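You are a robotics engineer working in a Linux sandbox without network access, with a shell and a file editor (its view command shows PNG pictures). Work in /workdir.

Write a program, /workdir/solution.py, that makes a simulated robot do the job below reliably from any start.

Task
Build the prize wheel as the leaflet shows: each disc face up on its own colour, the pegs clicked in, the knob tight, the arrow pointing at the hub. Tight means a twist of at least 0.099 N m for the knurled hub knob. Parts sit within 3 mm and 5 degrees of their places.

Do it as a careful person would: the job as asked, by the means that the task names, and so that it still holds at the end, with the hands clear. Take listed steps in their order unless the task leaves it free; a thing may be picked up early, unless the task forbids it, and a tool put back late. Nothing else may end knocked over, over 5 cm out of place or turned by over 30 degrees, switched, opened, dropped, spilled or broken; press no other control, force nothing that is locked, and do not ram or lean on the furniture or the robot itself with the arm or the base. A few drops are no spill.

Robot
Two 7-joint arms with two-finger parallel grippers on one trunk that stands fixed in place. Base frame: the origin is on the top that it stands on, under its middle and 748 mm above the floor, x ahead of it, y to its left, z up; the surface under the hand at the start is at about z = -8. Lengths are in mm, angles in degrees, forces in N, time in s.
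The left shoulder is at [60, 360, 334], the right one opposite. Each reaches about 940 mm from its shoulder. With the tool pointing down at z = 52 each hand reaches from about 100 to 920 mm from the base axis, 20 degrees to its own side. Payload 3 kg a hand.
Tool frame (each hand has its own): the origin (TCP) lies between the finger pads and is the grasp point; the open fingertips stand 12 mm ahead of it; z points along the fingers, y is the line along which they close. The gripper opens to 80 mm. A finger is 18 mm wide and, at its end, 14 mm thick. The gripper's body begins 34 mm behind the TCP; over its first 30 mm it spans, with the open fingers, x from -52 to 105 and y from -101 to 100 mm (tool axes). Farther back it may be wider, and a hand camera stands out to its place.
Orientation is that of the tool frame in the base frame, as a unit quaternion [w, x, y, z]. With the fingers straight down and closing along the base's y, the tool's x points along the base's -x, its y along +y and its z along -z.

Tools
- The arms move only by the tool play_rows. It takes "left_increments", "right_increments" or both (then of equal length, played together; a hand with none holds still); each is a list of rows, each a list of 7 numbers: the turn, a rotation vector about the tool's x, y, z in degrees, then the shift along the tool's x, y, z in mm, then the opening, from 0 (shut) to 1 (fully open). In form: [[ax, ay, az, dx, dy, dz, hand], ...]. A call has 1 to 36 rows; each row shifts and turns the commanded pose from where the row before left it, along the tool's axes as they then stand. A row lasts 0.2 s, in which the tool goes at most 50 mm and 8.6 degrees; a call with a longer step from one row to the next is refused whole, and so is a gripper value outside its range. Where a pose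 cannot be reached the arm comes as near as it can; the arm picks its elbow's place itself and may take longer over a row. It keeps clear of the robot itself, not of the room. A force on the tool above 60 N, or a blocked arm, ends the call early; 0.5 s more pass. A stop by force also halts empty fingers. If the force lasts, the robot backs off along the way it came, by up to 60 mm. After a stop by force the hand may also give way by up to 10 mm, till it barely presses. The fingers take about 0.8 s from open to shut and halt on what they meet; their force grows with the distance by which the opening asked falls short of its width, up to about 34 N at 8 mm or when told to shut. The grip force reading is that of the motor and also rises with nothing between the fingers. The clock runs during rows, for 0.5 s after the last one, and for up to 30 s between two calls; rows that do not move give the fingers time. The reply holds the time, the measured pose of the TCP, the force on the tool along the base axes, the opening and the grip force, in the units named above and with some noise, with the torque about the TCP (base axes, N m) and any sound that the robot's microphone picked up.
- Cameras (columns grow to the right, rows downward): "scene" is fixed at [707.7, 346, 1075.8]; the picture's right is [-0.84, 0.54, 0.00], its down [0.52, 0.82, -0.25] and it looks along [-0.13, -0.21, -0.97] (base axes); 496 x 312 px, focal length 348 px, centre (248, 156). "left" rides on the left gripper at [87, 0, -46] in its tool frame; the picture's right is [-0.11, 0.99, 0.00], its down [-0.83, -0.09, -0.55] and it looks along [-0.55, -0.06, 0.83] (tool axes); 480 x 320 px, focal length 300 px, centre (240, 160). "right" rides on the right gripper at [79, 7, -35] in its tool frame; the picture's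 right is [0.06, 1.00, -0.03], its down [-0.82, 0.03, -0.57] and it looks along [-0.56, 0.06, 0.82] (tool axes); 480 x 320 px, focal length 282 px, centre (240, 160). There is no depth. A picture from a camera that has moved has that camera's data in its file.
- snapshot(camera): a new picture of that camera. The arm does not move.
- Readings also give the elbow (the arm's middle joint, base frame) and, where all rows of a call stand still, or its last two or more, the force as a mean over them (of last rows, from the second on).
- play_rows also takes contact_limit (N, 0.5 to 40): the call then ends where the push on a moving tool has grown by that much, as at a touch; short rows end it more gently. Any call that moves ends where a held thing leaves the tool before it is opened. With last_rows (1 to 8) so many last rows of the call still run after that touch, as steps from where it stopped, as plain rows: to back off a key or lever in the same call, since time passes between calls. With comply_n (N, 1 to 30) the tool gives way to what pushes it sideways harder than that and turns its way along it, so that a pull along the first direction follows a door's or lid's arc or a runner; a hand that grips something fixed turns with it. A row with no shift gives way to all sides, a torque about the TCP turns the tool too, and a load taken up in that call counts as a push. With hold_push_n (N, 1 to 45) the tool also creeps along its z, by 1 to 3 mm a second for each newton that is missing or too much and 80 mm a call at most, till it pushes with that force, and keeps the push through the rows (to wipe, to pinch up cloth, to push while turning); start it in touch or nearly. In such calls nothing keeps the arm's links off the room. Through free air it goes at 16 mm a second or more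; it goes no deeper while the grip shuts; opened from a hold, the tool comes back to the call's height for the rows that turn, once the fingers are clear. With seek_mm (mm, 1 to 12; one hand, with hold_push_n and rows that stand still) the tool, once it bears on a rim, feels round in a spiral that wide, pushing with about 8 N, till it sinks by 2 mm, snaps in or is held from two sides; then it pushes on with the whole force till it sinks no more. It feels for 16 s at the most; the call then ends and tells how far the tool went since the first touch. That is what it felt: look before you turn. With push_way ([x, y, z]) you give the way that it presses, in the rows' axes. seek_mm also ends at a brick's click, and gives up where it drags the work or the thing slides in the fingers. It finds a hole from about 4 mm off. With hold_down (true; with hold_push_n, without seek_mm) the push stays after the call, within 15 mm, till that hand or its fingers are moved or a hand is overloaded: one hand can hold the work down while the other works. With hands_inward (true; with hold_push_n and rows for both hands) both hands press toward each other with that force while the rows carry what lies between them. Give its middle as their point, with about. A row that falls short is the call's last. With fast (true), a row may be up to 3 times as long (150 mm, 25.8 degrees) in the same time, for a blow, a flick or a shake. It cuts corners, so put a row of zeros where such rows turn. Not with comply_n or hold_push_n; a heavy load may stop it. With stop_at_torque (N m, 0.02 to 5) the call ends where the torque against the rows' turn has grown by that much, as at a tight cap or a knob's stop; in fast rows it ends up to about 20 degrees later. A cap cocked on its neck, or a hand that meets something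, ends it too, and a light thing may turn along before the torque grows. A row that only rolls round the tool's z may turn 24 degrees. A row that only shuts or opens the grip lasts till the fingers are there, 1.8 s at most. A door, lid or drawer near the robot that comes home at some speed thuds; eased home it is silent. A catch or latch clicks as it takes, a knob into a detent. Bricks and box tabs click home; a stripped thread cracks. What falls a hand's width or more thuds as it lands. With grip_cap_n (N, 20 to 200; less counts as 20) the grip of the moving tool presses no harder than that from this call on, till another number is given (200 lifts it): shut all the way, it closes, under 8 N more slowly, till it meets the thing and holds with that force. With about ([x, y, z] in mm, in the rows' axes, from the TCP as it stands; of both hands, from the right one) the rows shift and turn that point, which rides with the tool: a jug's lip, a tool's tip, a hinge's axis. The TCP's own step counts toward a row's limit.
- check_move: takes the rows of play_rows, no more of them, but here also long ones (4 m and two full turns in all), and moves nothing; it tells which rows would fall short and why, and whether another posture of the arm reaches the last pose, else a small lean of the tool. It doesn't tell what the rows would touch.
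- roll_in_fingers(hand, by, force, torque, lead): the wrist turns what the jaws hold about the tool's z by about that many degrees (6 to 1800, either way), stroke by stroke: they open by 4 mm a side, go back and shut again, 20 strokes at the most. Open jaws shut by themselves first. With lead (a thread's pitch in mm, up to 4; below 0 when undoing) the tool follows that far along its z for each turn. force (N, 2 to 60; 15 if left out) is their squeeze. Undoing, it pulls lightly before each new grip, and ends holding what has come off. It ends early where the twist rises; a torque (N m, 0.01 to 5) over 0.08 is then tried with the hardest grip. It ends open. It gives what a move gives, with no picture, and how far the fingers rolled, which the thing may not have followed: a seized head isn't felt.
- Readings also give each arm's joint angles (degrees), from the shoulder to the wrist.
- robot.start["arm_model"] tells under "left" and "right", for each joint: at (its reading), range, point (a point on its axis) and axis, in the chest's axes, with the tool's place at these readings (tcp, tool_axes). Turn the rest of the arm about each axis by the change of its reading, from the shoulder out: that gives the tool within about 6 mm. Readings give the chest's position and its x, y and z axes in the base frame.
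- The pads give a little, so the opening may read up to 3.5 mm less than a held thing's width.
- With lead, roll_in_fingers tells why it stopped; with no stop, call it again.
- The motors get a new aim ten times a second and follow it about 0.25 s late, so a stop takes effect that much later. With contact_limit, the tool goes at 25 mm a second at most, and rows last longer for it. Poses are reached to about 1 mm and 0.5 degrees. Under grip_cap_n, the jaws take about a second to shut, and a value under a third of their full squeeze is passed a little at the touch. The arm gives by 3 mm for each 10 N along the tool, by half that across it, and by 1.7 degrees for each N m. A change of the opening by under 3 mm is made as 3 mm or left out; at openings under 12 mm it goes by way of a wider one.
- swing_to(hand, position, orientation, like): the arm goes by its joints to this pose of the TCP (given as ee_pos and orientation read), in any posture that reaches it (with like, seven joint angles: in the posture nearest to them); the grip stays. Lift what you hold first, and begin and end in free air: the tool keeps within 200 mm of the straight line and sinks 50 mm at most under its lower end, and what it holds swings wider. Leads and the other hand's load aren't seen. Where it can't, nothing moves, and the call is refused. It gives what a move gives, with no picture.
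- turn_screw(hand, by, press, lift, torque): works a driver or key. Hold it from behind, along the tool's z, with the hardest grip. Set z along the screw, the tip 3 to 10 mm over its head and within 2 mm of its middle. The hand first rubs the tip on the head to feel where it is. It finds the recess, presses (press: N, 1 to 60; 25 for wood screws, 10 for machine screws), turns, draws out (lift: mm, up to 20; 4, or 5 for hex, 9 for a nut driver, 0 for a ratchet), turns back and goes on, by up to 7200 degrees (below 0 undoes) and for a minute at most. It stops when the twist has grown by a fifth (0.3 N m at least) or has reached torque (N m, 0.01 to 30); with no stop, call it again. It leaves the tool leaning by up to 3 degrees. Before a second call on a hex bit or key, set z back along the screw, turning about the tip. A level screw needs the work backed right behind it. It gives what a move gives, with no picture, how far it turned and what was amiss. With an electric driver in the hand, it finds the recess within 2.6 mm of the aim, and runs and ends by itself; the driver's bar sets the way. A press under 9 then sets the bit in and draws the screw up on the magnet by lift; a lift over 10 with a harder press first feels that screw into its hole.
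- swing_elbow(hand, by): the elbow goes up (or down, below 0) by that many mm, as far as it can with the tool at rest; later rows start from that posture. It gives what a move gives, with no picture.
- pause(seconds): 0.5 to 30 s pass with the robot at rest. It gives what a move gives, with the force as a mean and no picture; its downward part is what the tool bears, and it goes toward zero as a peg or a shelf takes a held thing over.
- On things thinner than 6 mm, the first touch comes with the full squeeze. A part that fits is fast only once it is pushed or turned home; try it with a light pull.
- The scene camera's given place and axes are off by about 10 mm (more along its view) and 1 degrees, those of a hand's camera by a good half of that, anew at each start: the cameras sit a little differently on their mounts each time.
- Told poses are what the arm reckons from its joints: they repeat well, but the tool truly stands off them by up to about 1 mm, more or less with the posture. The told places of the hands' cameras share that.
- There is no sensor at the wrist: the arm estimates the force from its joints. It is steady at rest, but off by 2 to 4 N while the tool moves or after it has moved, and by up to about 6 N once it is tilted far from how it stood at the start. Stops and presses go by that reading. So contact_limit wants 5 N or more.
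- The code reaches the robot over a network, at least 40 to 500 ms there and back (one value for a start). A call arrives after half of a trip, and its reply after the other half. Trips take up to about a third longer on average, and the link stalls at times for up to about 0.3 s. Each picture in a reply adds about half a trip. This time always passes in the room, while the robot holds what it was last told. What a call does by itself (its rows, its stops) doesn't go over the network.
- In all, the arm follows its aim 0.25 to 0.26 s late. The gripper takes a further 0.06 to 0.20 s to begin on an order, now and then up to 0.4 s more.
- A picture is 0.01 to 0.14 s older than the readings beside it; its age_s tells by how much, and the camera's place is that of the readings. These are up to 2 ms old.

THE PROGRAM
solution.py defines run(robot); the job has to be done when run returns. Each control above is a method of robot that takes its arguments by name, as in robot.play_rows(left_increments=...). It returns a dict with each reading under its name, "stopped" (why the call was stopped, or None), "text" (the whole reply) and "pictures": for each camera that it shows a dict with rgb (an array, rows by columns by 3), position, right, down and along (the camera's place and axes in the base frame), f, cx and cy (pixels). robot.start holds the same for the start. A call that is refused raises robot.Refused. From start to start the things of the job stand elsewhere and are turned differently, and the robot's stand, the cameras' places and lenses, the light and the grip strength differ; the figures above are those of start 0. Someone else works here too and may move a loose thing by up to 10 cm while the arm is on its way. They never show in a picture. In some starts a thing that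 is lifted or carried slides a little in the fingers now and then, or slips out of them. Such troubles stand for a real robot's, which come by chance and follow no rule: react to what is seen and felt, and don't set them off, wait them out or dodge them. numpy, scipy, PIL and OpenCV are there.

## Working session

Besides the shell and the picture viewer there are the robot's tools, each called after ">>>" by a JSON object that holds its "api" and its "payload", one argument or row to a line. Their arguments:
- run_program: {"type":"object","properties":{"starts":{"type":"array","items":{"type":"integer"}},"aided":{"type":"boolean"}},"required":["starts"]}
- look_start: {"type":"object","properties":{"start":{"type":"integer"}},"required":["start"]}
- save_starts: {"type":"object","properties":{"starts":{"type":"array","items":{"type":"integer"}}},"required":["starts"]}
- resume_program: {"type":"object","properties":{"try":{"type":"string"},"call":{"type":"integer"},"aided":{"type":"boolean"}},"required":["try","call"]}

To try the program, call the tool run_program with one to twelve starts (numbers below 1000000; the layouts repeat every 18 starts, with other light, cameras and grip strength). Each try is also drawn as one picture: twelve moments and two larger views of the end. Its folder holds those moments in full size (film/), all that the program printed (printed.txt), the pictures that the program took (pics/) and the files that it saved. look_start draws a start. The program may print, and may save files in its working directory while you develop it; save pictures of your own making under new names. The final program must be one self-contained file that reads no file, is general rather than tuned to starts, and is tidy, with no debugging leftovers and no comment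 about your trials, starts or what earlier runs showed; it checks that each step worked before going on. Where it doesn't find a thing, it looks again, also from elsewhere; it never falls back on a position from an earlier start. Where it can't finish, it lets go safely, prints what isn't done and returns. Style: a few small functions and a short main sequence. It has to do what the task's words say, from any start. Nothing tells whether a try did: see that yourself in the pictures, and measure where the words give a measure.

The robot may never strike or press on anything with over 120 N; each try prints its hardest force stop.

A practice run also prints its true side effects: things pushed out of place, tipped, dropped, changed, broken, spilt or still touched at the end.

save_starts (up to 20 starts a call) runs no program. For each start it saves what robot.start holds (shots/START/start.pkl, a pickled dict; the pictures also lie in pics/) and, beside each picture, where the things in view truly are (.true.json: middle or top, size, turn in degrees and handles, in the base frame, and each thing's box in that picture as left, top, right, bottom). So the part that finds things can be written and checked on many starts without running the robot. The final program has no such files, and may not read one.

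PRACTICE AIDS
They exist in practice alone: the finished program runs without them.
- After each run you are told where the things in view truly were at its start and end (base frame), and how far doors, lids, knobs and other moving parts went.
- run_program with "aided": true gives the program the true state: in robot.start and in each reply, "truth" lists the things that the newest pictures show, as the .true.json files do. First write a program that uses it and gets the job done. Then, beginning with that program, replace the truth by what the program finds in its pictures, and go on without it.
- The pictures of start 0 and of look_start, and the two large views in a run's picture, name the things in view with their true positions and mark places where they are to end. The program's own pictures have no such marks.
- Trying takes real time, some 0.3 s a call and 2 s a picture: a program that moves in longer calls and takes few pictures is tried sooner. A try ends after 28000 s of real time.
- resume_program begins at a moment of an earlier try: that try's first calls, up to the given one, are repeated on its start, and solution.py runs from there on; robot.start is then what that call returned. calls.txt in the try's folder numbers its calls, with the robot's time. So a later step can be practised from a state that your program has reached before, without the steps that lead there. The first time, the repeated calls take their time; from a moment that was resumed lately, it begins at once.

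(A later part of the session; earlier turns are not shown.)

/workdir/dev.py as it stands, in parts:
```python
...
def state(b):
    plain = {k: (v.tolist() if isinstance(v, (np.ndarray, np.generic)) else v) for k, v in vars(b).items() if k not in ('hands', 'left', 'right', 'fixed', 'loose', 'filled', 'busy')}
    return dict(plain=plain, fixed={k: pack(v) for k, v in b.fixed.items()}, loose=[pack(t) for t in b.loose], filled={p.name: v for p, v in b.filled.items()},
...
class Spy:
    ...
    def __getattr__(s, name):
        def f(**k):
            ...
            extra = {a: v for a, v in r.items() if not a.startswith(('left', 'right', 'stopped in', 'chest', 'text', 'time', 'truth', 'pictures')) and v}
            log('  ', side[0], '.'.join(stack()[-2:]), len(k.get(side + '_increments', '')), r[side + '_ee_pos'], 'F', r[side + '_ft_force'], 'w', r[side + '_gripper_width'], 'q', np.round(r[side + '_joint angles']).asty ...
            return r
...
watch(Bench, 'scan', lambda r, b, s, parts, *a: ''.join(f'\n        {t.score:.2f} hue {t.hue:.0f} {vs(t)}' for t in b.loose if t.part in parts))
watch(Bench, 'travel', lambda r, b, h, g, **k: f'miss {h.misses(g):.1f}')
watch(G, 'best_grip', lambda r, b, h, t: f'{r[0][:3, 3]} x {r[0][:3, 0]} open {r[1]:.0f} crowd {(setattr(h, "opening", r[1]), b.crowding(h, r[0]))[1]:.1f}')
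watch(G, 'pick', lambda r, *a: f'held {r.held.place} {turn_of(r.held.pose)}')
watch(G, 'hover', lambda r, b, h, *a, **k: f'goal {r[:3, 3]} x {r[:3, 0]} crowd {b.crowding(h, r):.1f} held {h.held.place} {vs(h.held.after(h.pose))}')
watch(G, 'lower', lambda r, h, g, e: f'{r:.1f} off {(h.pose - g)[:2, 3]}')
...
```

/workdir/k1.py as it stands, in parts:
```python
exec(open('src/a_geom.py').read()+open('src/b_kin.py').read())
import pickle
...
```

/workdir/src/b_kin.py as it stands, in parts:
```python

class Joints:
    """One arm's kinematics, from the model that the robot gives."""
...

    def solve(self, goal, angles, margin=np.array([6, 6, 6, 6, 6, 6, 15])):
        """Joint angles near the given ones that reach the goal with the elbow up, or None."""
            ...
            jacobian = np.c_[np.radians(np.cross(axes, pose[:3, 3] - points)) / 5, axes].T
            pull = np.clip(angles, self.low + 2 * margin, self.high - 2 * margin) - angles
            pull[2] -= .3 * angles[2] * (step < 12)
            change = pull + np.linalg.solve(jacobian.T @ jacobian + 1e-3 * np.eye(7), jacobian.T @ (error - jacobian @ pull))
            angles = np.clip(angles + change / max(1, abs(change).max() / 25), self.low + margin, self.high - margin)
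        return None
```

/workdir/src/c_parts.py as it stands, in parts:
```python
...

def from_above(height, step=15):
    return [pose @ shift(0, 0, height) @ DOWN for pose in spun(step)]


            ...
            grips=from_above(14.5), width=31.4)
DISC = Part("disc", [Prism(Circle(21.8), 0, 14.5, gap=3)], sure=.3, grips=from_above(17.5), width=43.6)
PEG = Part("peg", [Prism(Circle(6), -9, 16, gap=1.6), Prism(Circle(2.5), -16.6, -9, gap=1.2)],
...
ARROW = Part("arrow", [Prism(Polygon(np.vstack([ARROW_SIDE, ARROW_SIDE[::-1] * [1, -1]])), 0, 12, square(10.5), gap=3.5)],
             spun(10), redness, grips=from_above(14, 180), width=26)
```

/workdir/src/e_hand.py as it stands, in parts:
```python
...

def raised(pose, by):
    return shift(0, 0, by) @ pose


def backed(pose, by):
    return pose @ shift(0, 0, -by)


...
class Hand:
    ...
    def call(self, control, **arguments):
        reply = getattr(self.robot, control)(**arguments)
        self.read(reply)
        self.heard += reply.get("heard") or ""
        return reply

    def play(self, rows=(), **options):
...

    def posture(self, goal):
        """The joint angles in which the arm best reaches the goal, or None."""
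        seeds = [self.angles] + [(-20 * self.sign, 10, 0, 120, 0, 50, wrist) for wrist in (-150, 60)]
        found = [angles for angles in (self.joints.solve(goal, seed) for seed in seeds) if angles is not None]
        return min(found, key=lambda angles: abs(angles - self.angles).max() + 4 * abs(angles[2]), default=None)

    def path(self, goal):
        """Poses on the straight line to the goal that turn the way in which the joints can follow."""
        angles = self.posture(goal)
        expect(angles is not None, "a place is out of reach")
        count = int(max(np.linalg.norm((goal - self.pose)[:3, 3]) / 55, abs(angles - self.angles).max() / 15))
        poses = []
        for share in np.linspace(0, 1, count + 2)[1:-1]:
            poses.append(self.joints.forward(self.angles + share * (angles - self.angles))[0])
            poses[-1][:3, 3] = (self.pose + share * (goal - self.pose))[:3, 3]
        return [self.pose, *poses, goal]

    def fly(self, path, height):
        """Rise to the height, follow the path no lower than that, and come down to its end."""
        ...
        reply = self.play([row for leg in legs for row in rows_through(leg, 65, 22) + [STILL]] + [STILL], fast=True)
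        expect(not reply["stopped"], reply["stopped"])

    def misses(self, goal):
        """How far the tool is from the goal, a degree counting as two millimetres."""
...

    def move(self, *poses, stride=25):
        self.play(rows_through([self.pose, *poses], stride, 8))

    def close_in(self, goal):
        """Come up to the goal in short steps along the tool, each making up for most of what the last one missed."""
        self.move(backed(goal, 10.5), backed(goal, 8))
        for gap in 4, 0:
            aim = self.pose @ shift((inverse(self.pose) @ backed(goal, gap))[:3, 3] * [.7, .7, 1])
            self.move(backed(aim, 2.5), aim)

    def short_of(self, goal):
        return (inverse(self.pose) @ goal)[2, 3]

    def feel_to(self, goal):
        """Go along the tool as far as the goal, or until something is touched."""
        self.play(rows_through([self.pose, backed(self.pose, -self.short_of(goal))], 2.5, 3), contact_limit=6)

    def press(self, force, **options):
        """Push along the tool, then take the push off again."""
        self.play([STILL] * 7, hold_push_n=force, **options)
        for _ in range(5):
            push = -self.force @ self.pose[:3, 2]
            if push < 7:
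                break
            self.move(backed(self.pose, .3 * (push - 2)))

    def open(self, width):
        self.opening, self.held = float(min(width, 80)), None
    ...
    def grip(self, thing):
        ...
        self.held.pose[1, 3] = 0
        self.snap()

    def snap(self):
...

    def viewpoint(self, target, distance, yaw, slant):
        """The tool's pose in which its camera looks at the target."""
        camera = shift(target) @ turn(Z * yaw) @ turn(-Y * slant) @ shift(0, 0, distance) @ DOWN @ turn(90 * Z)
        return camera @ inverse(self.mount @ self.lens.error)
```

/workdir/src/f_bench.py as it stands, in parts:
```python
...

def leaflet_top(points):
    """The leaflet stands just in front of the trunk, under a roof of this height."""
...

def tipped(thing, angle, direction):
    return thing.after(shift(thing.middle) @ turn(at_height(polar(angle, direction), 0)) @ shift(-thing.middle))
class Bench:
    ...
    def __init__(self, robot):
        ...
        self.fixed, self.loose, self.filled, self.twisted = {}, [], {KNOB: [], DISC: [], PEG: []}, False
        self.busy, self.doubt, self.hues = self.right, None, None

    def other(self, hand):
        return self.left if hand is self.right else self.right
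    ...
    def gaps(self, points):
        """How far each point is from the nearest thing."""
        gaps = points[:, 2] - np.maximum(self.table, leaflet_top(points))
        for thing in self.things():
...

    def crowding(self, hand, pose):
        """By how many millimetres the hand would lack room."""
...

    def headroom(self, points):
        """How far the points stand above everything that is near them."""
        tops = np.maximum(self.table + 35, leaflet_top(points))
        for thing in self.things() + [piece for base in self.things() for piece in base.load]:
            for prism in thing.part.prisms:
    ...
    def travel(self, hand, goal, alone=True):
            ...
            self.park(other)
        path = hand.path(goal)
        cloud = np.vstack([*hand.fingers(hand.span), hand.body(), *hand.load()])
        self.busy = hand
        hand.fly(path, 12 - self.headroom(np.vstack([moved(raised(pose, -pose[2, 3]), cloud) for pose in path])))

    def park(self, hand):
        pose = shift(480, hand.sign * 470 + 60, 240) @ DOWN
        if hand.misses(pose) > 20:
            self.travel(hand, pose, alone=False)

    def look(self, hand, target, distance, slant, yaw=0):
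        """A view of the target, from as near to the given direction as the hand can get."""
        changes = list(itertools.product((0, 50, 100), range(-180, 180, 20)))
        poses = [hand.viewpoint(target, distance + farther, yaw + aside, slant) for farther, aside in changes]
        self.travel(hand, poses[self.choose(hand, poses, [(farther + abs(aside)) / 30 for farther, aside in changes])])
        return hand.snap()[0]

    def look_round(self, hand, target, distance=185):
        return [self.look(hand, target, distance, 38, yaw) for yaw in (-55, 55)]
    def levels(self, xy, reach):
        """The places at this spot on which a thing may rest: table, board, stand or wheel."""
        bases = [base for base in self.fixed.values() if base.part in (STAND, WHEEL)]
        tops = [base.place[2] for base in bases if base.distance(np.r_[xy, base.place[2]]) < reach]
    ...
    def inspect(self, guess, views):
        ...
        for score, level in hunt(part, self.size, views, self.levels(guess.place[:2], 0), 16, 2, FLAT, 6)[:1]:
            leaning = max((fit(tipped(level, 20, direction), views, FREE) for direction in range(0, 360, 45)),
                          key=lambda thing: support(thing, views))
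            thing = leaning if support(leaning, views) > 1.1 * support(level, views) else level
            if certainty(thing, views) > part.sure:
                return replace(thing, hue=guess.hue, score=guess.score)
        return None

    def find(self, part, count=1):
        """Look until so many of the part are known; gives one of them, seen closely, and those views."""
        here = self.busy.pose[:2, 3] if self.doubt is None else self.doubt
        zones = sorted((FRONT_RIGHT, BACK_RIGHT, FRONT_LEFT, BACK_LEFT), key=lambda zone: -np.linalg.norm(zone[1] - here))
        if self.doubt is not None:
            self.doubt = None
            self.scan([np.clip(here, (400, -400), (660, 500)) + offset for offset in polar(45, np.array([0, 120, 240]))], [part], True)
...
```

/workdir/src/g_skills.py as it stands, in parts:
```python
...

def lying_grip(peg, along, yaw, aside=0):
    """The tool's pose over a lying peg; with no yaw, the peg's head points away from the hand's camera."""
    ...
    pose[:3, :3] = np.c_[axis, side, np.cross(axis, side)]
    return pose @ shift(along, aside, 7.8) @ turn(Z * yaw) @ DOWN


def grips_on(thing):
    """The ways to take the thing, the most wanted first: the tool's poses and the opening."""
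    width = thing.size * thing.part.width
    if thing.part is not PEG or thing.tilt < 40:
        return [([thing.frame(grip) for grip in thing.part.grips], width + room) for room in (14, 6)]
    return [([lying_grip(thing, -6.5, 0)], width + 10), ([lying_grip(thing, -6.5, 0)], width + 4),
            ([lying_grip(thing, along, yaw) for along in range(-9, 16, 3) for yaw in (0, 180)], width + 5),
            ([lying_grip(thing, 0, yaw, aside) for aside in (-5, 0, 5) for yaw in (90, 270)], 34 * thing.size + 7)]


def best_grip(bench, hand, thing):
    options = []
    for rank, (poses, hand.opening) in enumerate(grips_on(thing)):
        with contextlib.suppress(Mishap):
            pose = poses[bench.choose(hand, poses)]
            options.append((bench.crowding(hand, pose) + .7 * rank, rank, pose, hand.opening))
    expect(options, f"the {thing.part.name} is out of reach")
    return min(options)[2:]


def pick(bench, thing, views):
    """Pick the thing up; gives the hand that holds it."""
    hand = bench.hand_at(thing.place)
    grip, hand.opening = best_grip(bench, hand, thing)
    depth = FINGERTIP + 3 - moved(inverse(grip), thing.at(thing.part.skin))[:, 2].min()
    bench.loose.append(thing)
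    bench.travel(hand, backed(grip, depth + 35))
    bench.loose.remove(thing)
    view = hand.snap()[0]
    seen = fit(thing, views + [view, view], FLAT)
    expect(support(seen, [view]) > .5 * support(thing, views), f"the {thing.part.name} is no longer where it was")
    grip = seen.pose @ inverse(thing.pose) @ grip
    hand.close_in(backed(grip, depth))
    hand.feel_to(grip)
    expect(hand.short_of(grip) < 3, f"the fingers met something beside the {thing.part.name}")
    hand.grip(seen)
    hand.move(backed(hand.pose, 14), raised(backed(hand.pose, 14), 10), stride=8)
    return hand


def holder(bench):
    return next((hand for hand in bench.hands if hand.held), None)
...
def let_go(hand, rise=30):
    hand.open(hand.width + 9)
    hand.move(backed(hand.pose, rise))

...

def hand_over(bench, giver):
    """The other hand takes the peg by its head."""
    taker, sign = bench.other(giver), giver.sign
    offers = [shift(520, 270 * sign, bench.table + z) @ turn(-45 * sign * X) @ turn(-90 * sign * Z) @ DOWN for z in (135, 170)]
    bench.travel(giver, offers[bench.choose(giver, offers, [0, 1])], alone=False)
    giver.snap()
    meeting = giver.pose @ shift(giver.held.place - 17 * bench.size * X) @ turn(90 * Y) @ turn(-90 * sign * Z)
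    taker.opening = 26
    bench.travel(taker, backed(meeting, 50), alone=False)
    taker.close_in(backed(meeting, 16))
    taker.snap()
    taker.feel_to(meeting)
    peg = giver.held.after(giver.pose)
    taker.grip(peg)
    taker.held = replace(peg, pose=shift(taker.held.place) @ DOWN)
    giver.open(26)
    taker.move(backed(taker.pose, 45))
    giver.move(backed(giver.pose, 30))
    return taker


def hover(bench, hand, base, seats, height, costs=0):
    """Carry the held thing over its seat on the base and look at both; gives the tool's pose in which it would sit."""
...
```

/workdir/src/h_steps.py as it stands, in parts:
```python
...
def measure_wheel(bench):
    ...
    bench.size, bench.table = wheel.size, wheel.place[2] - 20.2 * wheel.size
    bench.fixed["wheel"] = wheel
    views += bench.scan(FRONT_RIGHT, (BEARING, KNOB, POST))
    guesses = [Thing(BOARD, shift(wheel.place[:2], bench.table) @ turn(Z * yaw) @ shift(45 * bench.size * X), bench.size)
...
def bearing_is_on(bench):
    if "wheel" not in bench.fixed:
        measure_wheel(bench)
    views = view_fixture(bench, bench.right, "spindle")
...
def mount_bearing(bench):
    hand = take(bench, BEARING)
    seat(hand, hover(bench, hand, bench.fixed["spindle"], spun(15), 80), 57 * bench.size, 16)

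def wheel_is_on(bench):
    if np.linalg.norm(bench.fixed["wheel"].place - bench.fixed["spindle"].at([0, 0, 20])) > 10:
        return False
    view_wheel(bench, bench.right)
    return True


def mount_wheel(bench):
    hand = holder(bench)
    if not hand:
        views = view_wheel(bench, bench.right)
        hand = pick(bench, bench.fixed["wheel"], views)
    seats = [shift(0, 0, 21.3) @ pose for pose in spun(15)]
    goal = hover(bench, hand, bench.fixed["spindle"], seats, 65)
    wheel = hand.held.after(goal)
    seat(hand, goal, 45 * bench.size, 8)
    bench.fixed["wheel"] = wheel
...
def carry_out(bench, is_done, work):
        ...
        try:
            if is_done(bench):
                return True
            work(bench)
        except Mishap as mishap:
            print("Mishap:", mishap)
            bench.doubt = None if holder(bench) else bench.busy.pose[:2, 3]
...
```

View /tmp/m.png

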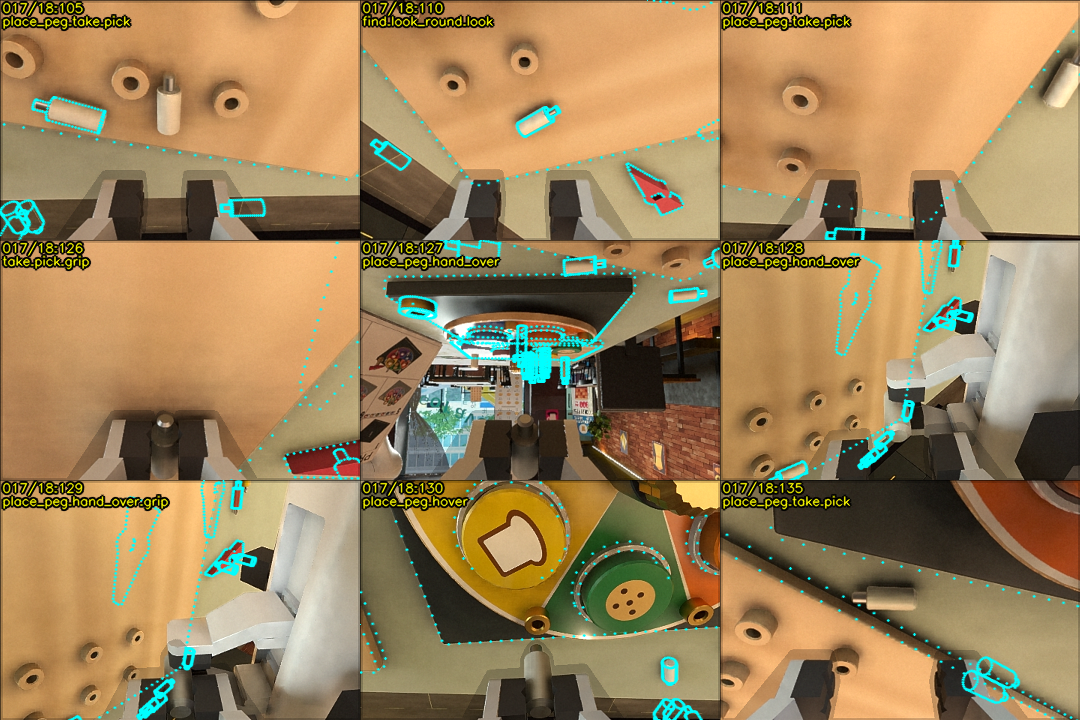

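```bash
cd /workdir && cp -r src src_v1 && cat > /tmp/e2.py <<'E'
from ed import *
# ---- hand
sub('src/e_hand.py','''def raised(pose, by):
    return shift(0, 0, by) @ pose


def backed(pose, by):
    return pose @ shift(0, 0, -by)
''','''def raised(pose, by, up=Z):
    return shift(by * up) @ pose


def difference(pose, other):
    """How far apart two poses are, a degree counting as two millimetres."""
    return np.linalg.norm((pose - other)[:3] * [81, 81, 81, 1])
''','''        self.snap()
''','')
between('src/e_hand.py','    def posture(self','    def path(','''    def posture(self, goal):
        """The joint angles in which the arm best reaches the goal, or None."""
        seeds = [(-20 * self.sign, 10, 0, 120, 0, 50, wrist) for wrist in (-140, 40)]
        found = [angles for angles in (self.joints.solve(goal, seed) for seed in seeds) if angles is not None]
        return min(found, key=self.joints.strain, default=None)

    def unwind(self, height):
        """Rise to the height and bring the elbow back up."""
        pose = raised(self.pose, max(0, height - self.pose[2, 3]))
        angles = self.posture(pose)
        if angles is not None:
            self.move(pose, stride=50)
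            with contextlib.suppress(Mishap):
                self.call("swing_to", hand=self.side, position=pose[:3, 3].tolist(), like=angles.tolist(),
                          orientation=np.roll(Rotation.from_matrix(pose[:3, :3]).as_quat(), 1).tolist())

''')
between('src/e_hand.py','    def misses(self','    def open(self','''    def move(self, *poses, stride=25):
        self.play(rows_through([self.pose, *poses], stride, 8))

    def close_in(self, goal, up=Z):
        """Come down to the goal in short steps, each making up for most of what the last one missed."""
        self.move(raised(goal, 10.5, up), raised(goal, 8, up))
        for gap in 4, 0:
            miss = (goal - self.pose)[:3, 3] + gap * up
            aim = shift(.7 * miss + .3 * (miss @ up) * up) @ self.pose
            self.move(raised(aim, 2.5, up), aim)

    def short_of(self, goal, up=Z):
        return (self.pose - goal)[:3, 3] @ up

    def feel_to(self, goal, up=Z):
        """Go straight down as far as the goal, or until something is touched."""
        self.play(rows_through([self.pose, raised(self.pose, -self.short_of(goal, up), up)], 2.5, 3), contact_limit=6)

    def press(self, force, **options):
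        """Push down, then take the push off again."""
        self.play([STILL] * 7, hold_push_n=force, push_way=(-self.pose[2, :3]).tolist(), **options)
        for _ in range(5):
            if self.force[2] > 7:
                self.move(raised(self.pose, .3 * (self.force[2] - 2)))

''')
sub('src/e_hand.py','''        reply = getattr(self.robot, control)(**arguments)
''','''        try:
            reply = getattr(self.robot, control)(**arguments)
        except self.robot.Refused as refusal:
            raise Mishap(str(refusal)) from None
''','''        expect(not reply["stopped"], reply["stopped"])
''','''        expect(difference(self.pose, path[-1]) < 20, reply["stopped"] or "the arm fell short")
''')
sub('src/b_kin.py','''        return None
''','''        return None

    def strain(self, angles):
        """A cost that grows as joints near their limits and as the elbow swings aside."""
        if angles is None:
            return np.inf
        return 4 * np.exp(-np.minimum(angles - self.low, self.high - angles) / MARGIN).sum() + abs(angles[2]) / 30
''','def solve(self, goal, angles, margin=np.array([6, 6, 6, 6, 6, 6, 15])):','def solve(self, goal, angles):',
 '2 * margin','2 * MARGIN','self.low + margin, self.high - margin','self.low + MARGIN, self.high - MARGIN',
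 'class Joints:','MARGIN = np.array([6, 6, 6, 6, 6, 6, 12])\n\n\nclass Joints:')
# ---- bench
between('src/f_bench.py','    def crowding(self','    def headroom(','''    def crowding(self, hand, pose, span):
        """By how many millimetres the hand would lack room."""
        fingers, body = (self.gaps(moved(pose, cloud)) for cloud in (np.vstack(hand.fingers(span)), hand.body()))
        return max(0, 2 - fingers.min()) + max(0, 6 - body.min()) + np.exp(-fingers / 5).mean() + np.exp(-body / 20).max()

    def choose(self, hand, poses, costs=0, spans=None):
        """The index of the pose that is in easy reach, has room, takes little turning and hasn't failed before."""
        costs = costs + np.array([(difference(pose, hand.pose) + difference(pose, shift(pose[:3, 3]) @ DOWN)) / 2500
                                  + sum(np.exp(-difference(pose, other) / 25) for other in self.failed) for pose in poses])
        best, lowest = None, np.inf
        for index in np.argsort(costs):
            pose, cost = poses[index], costs[index]
            if cost < lowest:
                cost += self.crowding(hand, pose, spans[index] if spans else hand.span)
            for height in 0, 60:
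                if cost < lowest:
                    cost += hand.joints.strain(hand.posture(raised(pose, height))) / 2
            if cost < lowest:
                best, lowest = index, cost - .05
        expect(best is not None, "a place is out of reach")
        self.chosen.append(poses[best])
        return best

''')
between('src/f_bench.py','    def park(self','    def look_round(','''    def park(self, hand):
        pose = shift(480, hand.sign * 470 + 60, 240) @ DOWN
        if difference(hand.pose, pose) > 20:
            self.travel(hand, pose, alone=False)

    def look(self, hand, target, distance, slant, yaw=0):
        """A view of the target, from as near to the given direction as the hand can get."""
        changes = np.array(list(itertools.product((0, 50, 100), range(-180, 180, 20), range(-80, 81, 40))))
        poses = [hand.viewpoint(target, distance + farther, yaw + aside, slant, roll) for farther, aside, roll in changes]
        self.travel(hand, poses[self.choose(hand, poses, abs(changes) @ [.03, .03, .004])])
        return hand.snap()[0]

''')
sub('src/e_hand.py','distance, yaw, slant):','distance, yaw, slant, roll):','DOWN @ turn(90 * Z)','DOWN @ turn((90 + roll) * Z)')
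sub('src/f_bench.py','''        path = hand.path(goal)
''','''        if abs(hand.angles[2]) > 30 and goal[2, 3] > self.table + 160:
            hand.unwind(self.table + 200)
        path = hand.path(goal)
''','''        self.busy, self.doubt, self.hues = self.right, None, None
''','''        self.busy, self.doubt, self.hues = self.right, None, None
        self.chosen, self.failed = [], []
''','bases = [base for base in self.fixed.values() if','bases = [base for base in self.things() if',
'''            leaning = max((fit(tipped(level, 20, direction), views, FREE) for direction in range(0, 360, 45)),
                          key=lambda thing: support(thing, views))
            thing = leaning if support(leaning, views) > 1.1 * support(level, views) else level
''','''            starts = [level] + [tipped(level, 20, direction) for direction in range(0, 360, 45)]
            thing = max((fit(start, views, FREE) for start in starts), key=lambda thing: support(thing, views))
            if (support(thing, views) < 1.1 * support(level, views)
                    or abs(thing.tilt - level.tilt) < 5 and abs(thing.place[2] - level.place[2]) < 2.5):
                thing = level
''')
# ---- parts
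sub('src/c_parts.py','''def from_above(height, step=15):
    return [pose @ shift(0, 0, height) @ DOWN for pose in spun(step)]
''','''def from_above(height, step=15, leans=(0,)):
    """Poses of the tool round an upright axis; leaning ones are raised so that the fingers reach no lower."""
    return [pose @ shift(0, 0, height + min(3, abs(lean) / 8)) @ turn(Y * lean) @ DOWN for pose in spun(step) for lean in leans]
''','grips=from_above(17.5)','grips=from_above(17.5, 15, (0, 12, 24, 36))','grips=from_above(14, 180)',
'grips=[turn(Z * yaw) @ grip for yaw in (0, -20, 20) for grip in from_above(14, 180, (0, 12, 24, 36))]')
# ---- skills
between('src/g_skills.py','def grips_on(','def holder(','''def grips_on(thing):
    """The ways to take the thing, each as the tool's pose, the opening and a cost."""
    width = thing.size * thing.part.width
    if thing.part is not PEG or thing.tilt < 40:
        return [(thing.frame(grip), width + room, 3 * grip[2, 2] - room / 12) for grip in thing.part.grips for room in (14, 6)]
    ready = [(lying_grip(thing, -6.5, 0), width + room, 1 - room / 10) for room in (10, 4)]
    across = [(lying_grip(thing, along, yaw), width + 5, 1.4) for along in range(-9, 16, 3) for yaw in (0, 180)]
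    askew = [(lying_grip(thing, 0, yaw) @ shift(aside * X), abs(polar(thing.size, yaw)) @ [12, 32] + 6, 2.1 + abs(aside) / 20)
             for yaw in range(0, 360, 10) for aside in range(-8, 9, 4)]
    return ready + across + askew


def best_grip(bench, hand, thing):
    poses, openings, costs = zip(*grips_on(thing))
    index = bench.choose(hand, poses, np.array(costs), openings)
    return poses[index], openings[index]


def pick(bench, thing, views):
    """Pick the thing up; gives the hand that holds it."""
    hand = bench.hand_at(thing.place)
    grip, hand.opening = best_grip(bench, hand, thing)
    up = thing.pose[:3, 2] if thing.tilt < 40 else Z
    depth = (thing.at(thing.part.skin) @ up).max() - (moved(grip, FINGER) @ up).min() + 3
    bench.loose.append(thing)
    bench.travel(hand, raised(grip, depth + 35, up))
    bench.loose.remove(thing)
    view = hand.snap()[0]
    seen = fit(thing, views + [view, view], FLAT if thing.part.rests[1:] else FLAT[:2])
    expect(support(seen, [view]) > .5 * support(thing, views), f"the {thing.part.name} is no longer where it was")
    grip = seen.pose @ inverse(thing.pose) @ grip
    hand.close_in(raised(grip, depth, up), up)
    hand.feel_to(grip, up)
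    expect(hand.short_of(grip, up) < 3, f"the fingers met something beside the {thing.part.name}")
    hand.grip(seen)
    hand.move(raised(hand.pose, 24, up), stride=8)
    return hand


''')
sub('src/g_skills.py','def lying_grip(peg, along, yaw, aside=0):','def lying_grip(peg, along, yaw):','shift(along, aside, 7.8)','shift(along, 0, 7.8)',
 'hand.move(backed(hand.pose, rise))','hand.move(raised(hand.pose, rise))')
between('src/g_skills.py','def hand_over(','def hover(','''def hand_over(bench, giver):
    """The other hand takes the peg by its head."""
    taker, sign = bench.other(giver), giver.sign
    offers = [shift(500, 300 * sign, bench.table + z) @ turn(-45 * sign * X) @ turn(-90 * sign * Z) @ DOWN for z in (115, 140, 170)]
    bench.travel(giver, offers[bench.choose(giver, offers, np.arange(3))], alone=False)
    meeting = giver.pose @ shift(giver.held.place - 17 * bench.size * X) @ turn(90 * Y) @ turn(-90 * sign * Z)
    up, taker.opening = -meeting[:3, 2], 26
    bench.travel(taker, raised(meeting, 50, up), alone=False)
    taker.close_in(raised(meeting, 16, up), up)
    taker.feel_to(meeting, up)
    peg = giver.held.after(giver.pose)
    taker.grip(peg)
    taker.held = replace(peg, pose=shift(taker.held.place) @ DOWN)
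    giver.open(26)
    taker.move(raised(taker.pose, 45, up))
    giver.move(giver.pose @ shift(-30 * Z))
    return taker


''')
sub('src/h_steps.py','bench.busy.move(backed(bench.busy.pose, 30))','bench.busy.move(raised(bench.busy.pose, 30))',
'''        try:
            if is_done''','''        bench.chosen = []
        try:
            if is_done''','''            print("Mishap:", mishap)
''','''            print("Mishap:", mishap)
            bench.failed += bench.chosen
''','''            work(bench)
''','''            work(bench)
            bench.failed = []
''',
'''    bench.fixed["wheel"] = wheel
    views += bench.scan''','''    bench.loose.append(wheel)
    views += bench.scan''','if "wheel" not in bench.fixed:\n        measure_wheel','if not bench.things():\n        measure_wheel',
'''    if np.linalg.norm(bench.fixed["wheel"].place - bench.fixed["spindle"].at([0, 0, 20])) > 10:
        return False
    view_wheel(bench, bench.right)
    return True
''','''    return "wheel" in bench.fixed and view_wheel(bench, bench.right)
''','''    hand = holder(bench)
    if not hand:
        views = view_wheel(bench, bench.right)
        hand = pick(bench, bench.fixed["wheel"], views)
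''','''    hand = take(bench, WHEEL)
''','45 * bench.size, 8)','45 * bench.size, 15)','57 * bench.size, 16)','57 * bench.size, 22)')
sub('dev.py',"f'miss {h.misses(g):.1f}'","f'miss {difference(h.pose, g):.1f}'",'''{(setattr(h, "opening", r[1]), b.crowding(h, r[0]))[1]:.1f}''','{b.crowding(h, *r):.1f} z {r[0][:3, 2]}','b.crowding(h, r):','b.crowding(h, r, h.span):',"'filled', 'busy')","'filled', 'busy', 'chosen', 'failed')","[[2, 4, 5, 6]]","[[2, 3, 4, 5, 6]]")
E
./py /tmp/e2.py && python3 build.py && cat > /tmp/r.py <<'E'
from on import *
v=load('runs/017_start18/v134.pkl'); b=v.bench; h=b.left
def show(t):
    t0=time.time(); g,o=best_grip(b,h,t); print(t.part.name,t.place,'->',g[:3,3],'x',g[:3,0],'z',g[:3,2],round(o),'crowd %.1f'%b.crowding(h,g,o),h.posture(g).round(),'%.1fs'%(time.time()-t0))
print([(t.part.name,t.place.round().tolist(),round(t.score,2)) for t in b.loose])
g=max((t for t in b.loose if t.part is PEG),key=lambda t:t.score); b.loose.remove(g); show(b.inspect(g,[load('runs/017_start18/v133.pkl'),v]))
b.loose=[]; del b.fixed['left board']
for t in [Thing(DISC,shift(273,377,-8)),Thing(DISC,shift(273,434,-8)),Thing(DISC,shift(332,324,-8)),Thing(DISC,shift(365,312,-8)),tipped(Thing(DISC,shift(334,380,0)),23,-90),tipped(Thing(DISC,shift(354,438,3)),35,-90),Thing(ARROW,shift(255,342,-8)@turn(42*Z))]:
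    show(t)
    b.travel=lambda h,g:print('    look',g[:3,3],g[:3,2],h.posture(g).round(),'%.1f'%(time.time()-t0)); h.snap=lambda:[0]; t0=time.time(); b.look_round(h,t.middle)
E
./py /tmp/r.py
```

```text
1388 lines
[('knob', [496.0, -329.0, 5.0], 0.3), ('post', [631.0, -353.0, 5.0], 0.29), ('post', [526.0, -349.0, -7.0], 0.14), ('post', [567.0, -265.0, -7.0], 0.13), ('post', [514.0, -351.0, -7.0], 0.13), ('post', [553.0, -227.0, 5.0], 0.11), ('post', [533.0, -306.0, 5.0], 0.1), ('post', [563.0, -279.0, -7.0], 0.1), ('arrow', [507.0, 331.0, 5.0], 0.16), ('arrow', [588.0, 521.0, -7.0], 0.54), ('arrow', [475.0, 451.0, 5.0], 0.17), ('peg', [567.0, 171.0, -1.0], 0.38), ('peg', [695.0, 115.0, -1.0], 0.33), ('peg', [657.0, 217.0, 11.0], 0.32), ('peg', [766.0, 321.0, -1.0], 0.24), ('peg', [767.0, 147.0, -1.0], 0.2), ('peg', [767.0, 135.0, -1.0], 0.19), ('peg', [747.0, 153.0, 23.0], 0.16), ('peg', [495.0, 530.0, -1.0], 0.31), ('peg', [755.0, 236.0, 11.0], 0.2), ('peg', [717.0, 403.0, 11.0], 0.18), ('peg', [591.0, 496.0, 10.0], 0.18), ('peg', [747.0, 328.0, 11.0], 0.16), ('peg', [483.0, 211.0, 11.0], 0.16), ('peg', [754.0, 360.0, -1.0], 0.16), ('peg', [586.0, 528.0, 23.0], 0.15), ('peg', [470.0, 208.0, -1.0], 0.15)]
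peg [567.08 171.12  -1.13] -> [567.08 171.12   6.67] x [ 0.19  0.98 -0.  ] z [-0. -0. -1.] 40 crowd 0.6 [ 14.  35.   5. 126.  -9.  20. -74.] 0.8s
disc [273. 377.  -8.] -> [273.  377.   12.5] x [-0.7  -0.4   0.59] z [-0.51 -0.29 -0.81] 58 crowd 0.3 [-11.  16.   1. 162.  19.  37.   1.] 1.8s
    look [271.97 436.85  81.91] [-0.25 -0.7  -0.67] [-32.   6.  -4. 160.  29.  60. -52.] 0.2
    look [313.47 321.69  74.89] [-0.63  0.33 -0.71] [  3.  12.  10. 151. -13.  62.  51.] 0.4
disc [273. 434.  -8.] -> [273.  434.   12.5] x [-0.81  0.    0.59] z [-0.59  0.   -0.81] 58 crowd 0.3 [-18.  17.   2. 160. -16.  39.  -0.] 2.9s
    look [271.97 493.85  81.91] [-0.25 -0.7  -0.67] [-38.  10.  -6. 153.  22.  63. -53.] 0.1
    look [313.47 378.69  74.89] [-0.63  0.33 -0.71] [ -2.  11.   7. 153. -20.  60.  48.] 0.6
disc [332. 324.  -8.] -> [332.  324.   12.5] x [-0.78 -0.21  0.59] z [-0.57 -0.15 -0.81] 58 crowd 0.3 [ -2.  20.   4. 152.  13.  43.   5.] 1.3s
    look [330.97 383.85  81.91] [-0.25 -0.7  -0.67] [-25.   9.   2. 156.  39.  59. -47.] 0.1
    look [347.5  277.69  88.87] [-0.33  0.2  -0.92] [  5.   1.  12. 159.  -8.  42.  66.] 0.1
disc [365. 312.  -8.] -> [365.  312.   12.5] x [-0.91  0.    0.41] z [-0.41  0.   -0.91] 58 crowd 0.2 [  2.  19.   5. 154.   2.  31.   5.] 0.7s
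    look [363.97 371.85  81.91] [-0.25 -0.7  -0.67] [-17.  11.  -2. 152.  42.  60. -45.] 0.1
    look [363.73 263.19  88.87] [-0.24  0.3  -0.92] [  7.   3.  14. 157. -18.  41.  58.] 0.1
disc [336.84 380.     0.56] -> [329.41 380.    18.05] x [-0.95 -0.25 -0.18] z [ 0.2  -0.05 -0.98] 58 crowd 0.1 [  10.   18.   -5.  156.  147.    7. -127.] 0.7s
    look [332.97 439.85  89.91] [-0.25 -0.7  -0.67] [-31.  10.  -1. 151.  31.  63. -47.] 0.1
    look [353.12 314.19  82.89] [-0.47  0.52 -0.71] [  6.  13.  12. 147. -25.  64.  46.] 0.2
disc [358.17 438.     4.29] -> [347.27 438.    19.85] x [-0.89 -0.25 -0.37] z [ 0.4  -0.05 -0.92] 58 crowd 0.2 [ -11.   16.   -2.  158.  151.   18. -149.] 0.8s
    look [348.83 476.92 104.46] [-0.26 -0.35 -0.9 ] [-27.   1.   0. 156.  15.  47. -64.] 0.1
    look [349.46 369.64  85.89] [-0.27  0.65 -0.71] [  3.   8.  11. 156. -44.  57.  39.] 0.3Traceback (most recent call last):
  File "/tmp/r.py", line 9, in <module>
    show(t)
    ~~~~^^^
  File "/tmp/r.py", line 4, in show
    t0=time.time(); g,o=best_grip(b,h,t); print(t.part.name,t.place,'->',g[:3,3],'x',g[:3,0],'z',g[:3,2],round(o),'crowd %.1f'%b.crowding(h,g,o),h.posture(g).round(),'%.1fs'%(time.time()-t0))
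                        ~~~~~~~~~^^^^^^^
  File "src/g_skills.py", line 28, in best_grip
    index = bench.choose(hand, poses, np.array(costs), openings)
  File "src/f_bench.py", line 68, in choose
    expect(best is not None, "a place is out of reach")
    ~~~~~~^^^^^^^^^^^^^^^^^^^^^^^^^^^^^^^^^^^^^^^^^^^^^
  File "src/a_geom.py", line 21, in expect
    raise Mishap(otherwise)
on.Mishap: a place is out of reach
```

```bash
cd /workdir && cat > /tmp/e3.py <<'E'
from ed import *
sub('src/b_kin.py','[6, 6, 6, 6, 6, 6, 12]','[6, 6, 6, 4, 6, 6, 12]','''        if angles is None:
            return np.inf''','''        if angles is None or abs(angles[4]) > 110:
            return np.inf''')
sub('src/c_parts.py','(0, 12, 24, 36)','range(0, 49, 12)')
between('src/e_hand.py','    def fly(self','        legs =','''    def fly(self, path, heights):
        """Rise, follow the path no lower than the heights, and come down to its end."""
        above = [raised(pose, max(0, height - pose[2, 3])) for pose, height in zip(path, ndimage.maximum_filter1d(heights, 3))]
''')
sub('src/f_bench.py','12 - self.headroom(np.vstack([moved(raised(pose, -pose[2, 3]), cloud) for pose in path])))','[pose[2, 3] + 12 - self.headroom(moved(pose, cloud)) for pose in path])')
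E
./py /tmp/e3.py; ./py /tmp/r.py | grep -v "look\|knob"; cat > /tmp/c.py <<'E'
from on import *
S=starts(); NM={'peg':'peg','disc':'disc','arrow':'arrow','post':'post','knob':'knob','bearing':'bearing'}
out=[]
for d in sorted(glob.glob('runs/01[3-7]*')):
    F=sorted(glob.glob(d+'/v*.pkl'))
    try: M=[meta(f) for f in F]
    except Exception: continue
    i=0
    while i<len(F)-3:
        if 'scan' in M[i]['tag'] and 'find.' not in M[i]['tag']:
            V=[load(f) for f in F[i:i+3]]; b=V[0].bench; b.loose=[t for t in b.loose if t.part is WHEEL]; it=iter(V); b.look=lambda *a:next(it)
            y=V[0].pose[1,3]; spots,parts=(FRONT_RIGHT,(BEARING,KNOB,POST)) if y<0 else (BACK_LEFT,(DISC,ARROW)) if y<300 else (FRONT_LEFT[::-1],(DISC,ARROW,PEG))
            b.scan(spots,parts); T=S[layout(d+'/')]+sum((v.truth for v in V),[])
            for t in b.loose:
                e=min([np.linalg.norm((t.middle-x['centre'])[:2]) for x in T if t.part.name in x['name']]+[99])
                out.append((F[i:i+3],t.part.name,t.pose,t.size,t.score,e))
            i+=3
        else: i+=1
pickle.dump(out,open('/tmp/cands.pkl','wb')); print(len(out))
E
time ./py /tmp/c.py
```

```text
peg [567.08 171.12  -1.13] -> [567.08 171.12   6.67] x [ 0.19  0.98 -0.  ] z [-0. -0. -1.] 40 crowd 0.6 [ 14.  35.   5. 126.  -9.  20. -74.] 0.8s
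disc [273. 377.  -8.] -> [273.  377.   12.5] x [-0.7  -0.4   0.59] z [-0.51 -0.29 -0.81] 58 crowd 0.3 [-11.  16.   1. 162.  19.  37.   1.] 1.7s
disc [273. 434.  -8.] -> [273.  434.   12.5] x [-0.81  0.    0.59] z [-0.59  0.   -0.81] 58 crowd 0.3 [-18.  17.   2. 160. -16.  39.  -0.] 2.4s
disc [332. 324.  -8.] -> [332.  324.   12.5] x [-0.78 -0.21  0.59] z [-0.57 -0.15 -0.81] 58 crowd 0.3 [ -2.  20.   4. 152.  13.  43.   5.] 0.9s
disc [365. 312.  -8.] -> [365.  312.   12.5] x [-0.91  0.    0.41] z [-0.41  0.   -0.91] 58 crowd 0.2 [  2.  19.   5. 154.   2.  31.   5.] 0.6s
disc [336.84 380.     0.56] -> [328.83 380.    19.43] x [-0.91 -0.    0.42] z [-0.42  0.   -0.91] 58 crowd 0.1 [ -6.  15.   2. 160.  -5.  30.   0.] 1.7s
disc [358.17 438.     4.29] -> [346.41 438.    21.08] x [-0.96 -0.17  0.24] z [-0.2  -0.19 -0.96] 58 crowd 0.1 [-16.  14.   1. 161.  22.  20. -25.] 1.3s
arrow [255. 342.  -8.] -> [255. 342.   9.] x [-0.31 -0.59  0.74] z [-0.35 -0.66 -0.67] 32 crowd 33811.2 [-18.  21.   3. 162.  48.  45.  -2.] 0.8s
375
real	7m38.503s
user	6m55.857s
sys	0m37.707s
```

```bash
cd /workdir && cat > /tmp/r2.py <<'E'
from on import *
S=starts()
for k in range(18):
    for t in S[k]:
        if 'leaf' in t['name'] or 'instr' in t['name']:
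            c=np.array(t['centre'][:2]); a=t['yaw']; P=[c+polar(sx*t['size'][0]/2,a)+polar(sy*t['size'][1]/2,a+90) for sx in(1,-1) for sy in (1,-1)]
            P=sorted(P,key=lambda p:-p[1]); print(k,t['centre'],t['size'],a,[p.round().astype(int).tolist() for p in P])
mont([glob.glob(f'shots/{k}/pics/*scene.png')[0] for k in (9,10,16,6)],'/tmp/m.png',2,1.2)
E
./py /tmp/r2.py
```

```text
(no output)
```

View /tmp/m.png

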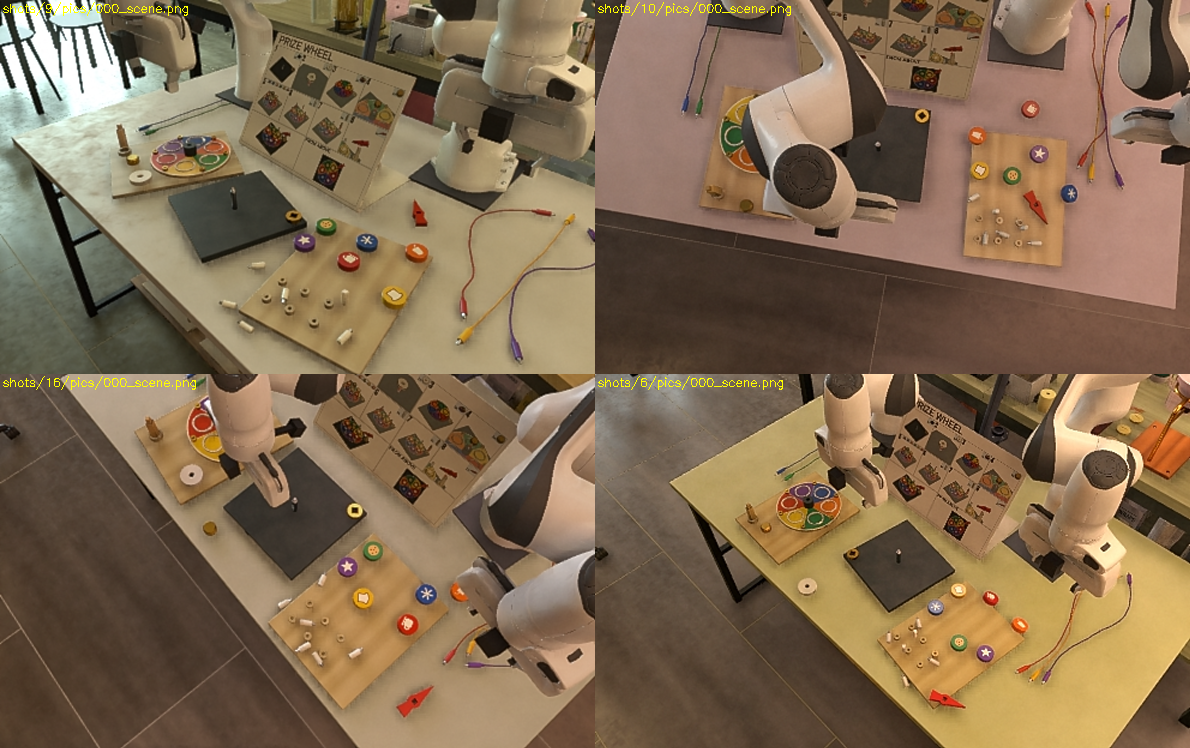

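```bash
cd /workdir && cat > /tmp/e4.py <<'E'
from ed import *
between('src/f_bench.py','def leaflet_top','def tipped','''def leaflet_gaps(points):
    """The leaflet leans just in front of the trunk; how far the points are above its room, and how far beside it."""
    return points[:, 2] - np.interp(points[:, 0], (170, 330), (260, -30)), abs(points[:, 1] - 45) - 250


''')
sub('src/f_bench.py','gaps = points[:, 2] - np.maximum(self.table, leaflet_top(points))','gaps = np.minimum(points[:, 2] - self.table, np.maximum(*leaflet_gaps(points)))',
'''        tops = np.maximum(self.table + 35, leaflet_top(points))
''','''        above, beside = leaflet_gaps(points)
        tops = np.maximum(self.table + 35, (points[:, 2] - above) * (beside < 0))
''','np.exp(-fingers / 5).mean() + np.exp(-body / 20).max()','np.exp(-abs(fingers) / 5).mean() + np.exp(-abs(body) / 20).max()')
E
./py /tmp/e4.py; ./py /tmp/r.py | grep "^arrow"; cat > /tmp/c2.py <<'E'
from on import *
C=pickle.load(open('/tmp/cands.pkl','rb')); cache={}; R={}
for F,n,pose,size,score,e in C:
    V=cache.get(F[0]) or cache.setdefault(F[0],[load(f) for f in F])
    t=Thing(PARTS[n],pose,size); sk=t.part.prisms[0].skin(3); pts=t.at(sk.mean(0)+.6*(sk-sk.mean(0)))
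    c=np.vstack([sample(v.rgb,v.pixels(pts))[sample(v.free,v.pixels(pts))[:,0]>.5] for v in V])
    if not len(c): continue
    m=np.median(c,0); sat=1-c.min(1)/np.maximum(c.max(1),1)
    R.setdefault((n,e<14),[]).append((score,np.median(sat),np.percentile(sat,80),np.median(c.max(1)),np.percentile(c.min(1),20),hue_at(pts,V)))
for k in sorted(R):
    a=np.array(R[k]); print(k,len(a))
    for i,l in enumerate(('score','sat','sat80','val','min20','hue')): print('    ',l,np.percentile(a[:,i],[0,10,50,90,100]))
E
./py /tmp/c2.py
```

```text
arrow [255. 342.  -8.] -> [255. 342.   9.] x [-0.5  -0.45  0.74] z [-0.55 -0.5  -0.67] 40 crowd 1.3 [-11.  21.   1. 159.  32.  47.  -0.] 0.5s
('arrow', False) 13
     score [0.15 0.15 0.16 0.17 0.3 ]
     sat [0.37 0.4  0.58 0.72 0.95]
     sat80 [0.38 0.6  0.69 0.86 0.96]
     val [138.5  167.27 187.64 204.91 210.48]
     min20 [  8.55  26.78  44.76  71.07 103.34]
     hue [ 0.67  3.17 21.9  35.06 38.02]
('arrow', np.True_) 10
     score [0.41 0.42 0.46 0.54 0.54]
     sat [0.68 0.68 0.82 0.87 0.92]
     sat80 [0.69 0.69 0.83 0.89 0.95]
     val [145.44 161.16 180.03 219.66 236.01]
     min20 [ 9.67 15.75 30.3  54.87 58.93]
     hue [0.53 0.84 1.19 3.06 4.36]
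('bearing', False) 1
     score [0.25 0.25 0.25 0.25 0.25]
     sat [0.71 0.71 0.71 0.71 0.71]
     sat80 [0.74 0.74 0.74 0.74 0.74]
     val [86.81 86.81 86.81 86.81 86.81]
     min20 [13.83 13.83 13.83 13.83 13.83]
     hue [18.91 18.91 18.91 18.91 18.91]
('bearing', np.True_) 12
     score [0.43 0.47 0.52 0.59 0.6 ]
     sat [0.25 0.29 0.32 0.35 0.35]
     sat80 [0.25 0.3  0.33 0.36 0.37]
     val [162.37 164.47 189.48 204.74 209.81]
     min20 [112.69 113.3  122.57 134.33 135.41]
     hue [14.04 18.35 26.65 41.16 43.26]
('disc', False) 1
     score [0.25 0.25 0.25 0.25 0.25]
     sat [0.35 0.35 0.35 0.35 0.35]
     sat80 [0.36 0.36 0.36 0.36 0.36]
     val [70.84 70.84 70.84 70.84 70.84]
     min20 [44.3 44.3 44.3 44.3 44.3]
     hue [26.69 26.69 26.69 26.69 26.69]
('disc', np.True_) 85
     score [0.31 0.45 0.55 0.61 0.66]
     sat [0.16 0.34 0.6  0.83 0.99]
     sat80 [0.3  0.49 0.64 0.94 1.  ]
     val [ 77.11  93.42 119.2  217.96 250.41]
     min20 [ 0.24 11.62 38.63 52.   85.17]
     hue [-140.4  -129.58    4.79   80.41  108.85]
('knob', False) 45
     score [0.15 0.16 0.23 0.44 0.49]
     sat [0.53 0.66 0.82 0.87 0.92]
     sat80 [0.56 0.67 0.86 0.91 0.95]
     val [ 77.32  84.83 137.96 191.1  216.13]
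     min20 [ 6.28  9.35 17.   37.36 43.86]
     hue [-133.93    1.1    19.67   28.74   33.19]
('peg', np.False_) 54
     score [0.15 0.16 0.21 0.31 0.51]
     sat [0.29 0.34 0.44 0.76 0.85]
     sat80 [0.3  0.36 0.45 0.81 0.89]
     val [ 59.46  78.01 151.04 214.24 248.44]
     min20 [ 13.91  25.79  44.44 109.41 137.12]
     hue [-51.39   1.35  21.64  32.26 106.38]
('peg', np.True_) 51
     score [0.2  0.29 0.34 0.42 0.51]
     sat [0.25 0.3  0.35 0.43 0.46]
     sat80 [0.32 0.36 0.39 0.45 0.49]
     val [144.42 170.59 202.47 226.33 251.56]
     min20 [ 74.81  95.36 119.48 134.87 151.91]
     hue [16.04 17.15 26.65 33.03 36.49]
('post', False) 90
     score [0.09 0.1  0.11 0.15 0.18]
     sat [0.23 0.39 0.65 0.85 0.91]
     sat80 [0.3  0.48 0.83 0.92 0.99]
     val [ 38.54  64.13 138.92 183.93 212.71]
     min20 [ 1.37 12.39 22.53 44.21 60.34]
     hue [-132.41  -47.4    23.     34.58  117.23]
('post', np.True_) 12
     score [0.14 0.15 0.22 0.26 0.29]
     sat [0.51 0.51 0.66 0.71 0.73]
     sat80 [0.61 0.61 0.68 0.73 0.76]
     val [111.56 120.76 128.3  144.46 147.77]
     min20 [24.92 34.86 37.2  40.   43.97]
     hue [15.7  16.3  20.34 27.   27.23]
```

```bash
cd /workdir && cat > /tmp/c3.py <<'E'
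from on import *
R={}
def paleness(pts,V): return [np.median(sample(v.rgb,v.pixels(pts)).min(1)/sample(v.rgb,v.pixels(pts)).max(1).clip(1)) for v in V]
for d in sorted(glob.glob('runs/01[4-7]*')):
    F=[f for f in sorted(glob.glob(d+'/v*.pkl')) if 'take_stock' in meta(f)['tag']]
    for f in F[::2]:
        V=[load(f),load(nxt(f))]; b=V[0].bench; it=iter(V); b.look=lambda *a:next(it)
        try: view_wheel(b,V[0].hand)
        except Mishap: continue
        w=b.fixed['wheel']
        for part in SEATS:
            for s in SEATS[part]:
                t=w.fitting(part,s); x=true(V[0],part.name,t.middle); there=part is KNOB or bool(x and np.linalg.norm(t.middle-x['centre'])<8)
                if part is DISC: r=[emblem(t,V)]
                elif part is KNOB: r=[support(fit(t,V,(1,1,1)),V)]
                else: r=[support(fit(t,V,(1,1,1)),V),min(paleness(t.at(np.outer(range(-4,16),Z)),V))]
                R.setdefault((part.name,there),[]).append(r)
    F=[f for f in sorted(glob.glob(d+'/v*.pkl')) if 'place_disc.take.find.look_round' in meta(f)['tag']]
    for f in F[::2]:
        V=[load(f),load(nxt(f))]; b=V[0].bench; t=b.inspect(max((t for t in b.loose if t.part is DISC),key=lambda t:t.score),V)
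        if t: R.setdefault(('loose',True),[]).append([emblem(t,V)])
for k in sorted(R): print(k,len(R[k]),np.percentile(R[k],[0,5,50,95,100],axis=0).T.tolist().__repr__() if 0 else np.percentile(R[k],[0,5,50,95,100],axis=0).T)
E
time ./py /tmp/c3.py
```

```text
('disc', False) 151 [[-44.24 -35.31 -12.64   3.     4.33]]
('disc', True) 119 [[ 10.53  21.53  84.74 120.63 127.79]]
('knob', True) 45 [[0.29 0.3  0.37 0.46 0.46]]
('loose', True) 29 [[ 11.58  44.94  88.61 117.92 118.98]]
('peg', False) 251 [[-0.    0.03  0.13  0.31  0.4 ]
 [ 0.02  0.07  0.28  0.63  0.68]]
('peg', True) 19 [[0.37 0.38 0.42 0.45 0.46]
 [0.53 0.54 0.59 0.64 0.64]]
real	0m40.602s
user	0m38.589s
sys	0m0.509s
```

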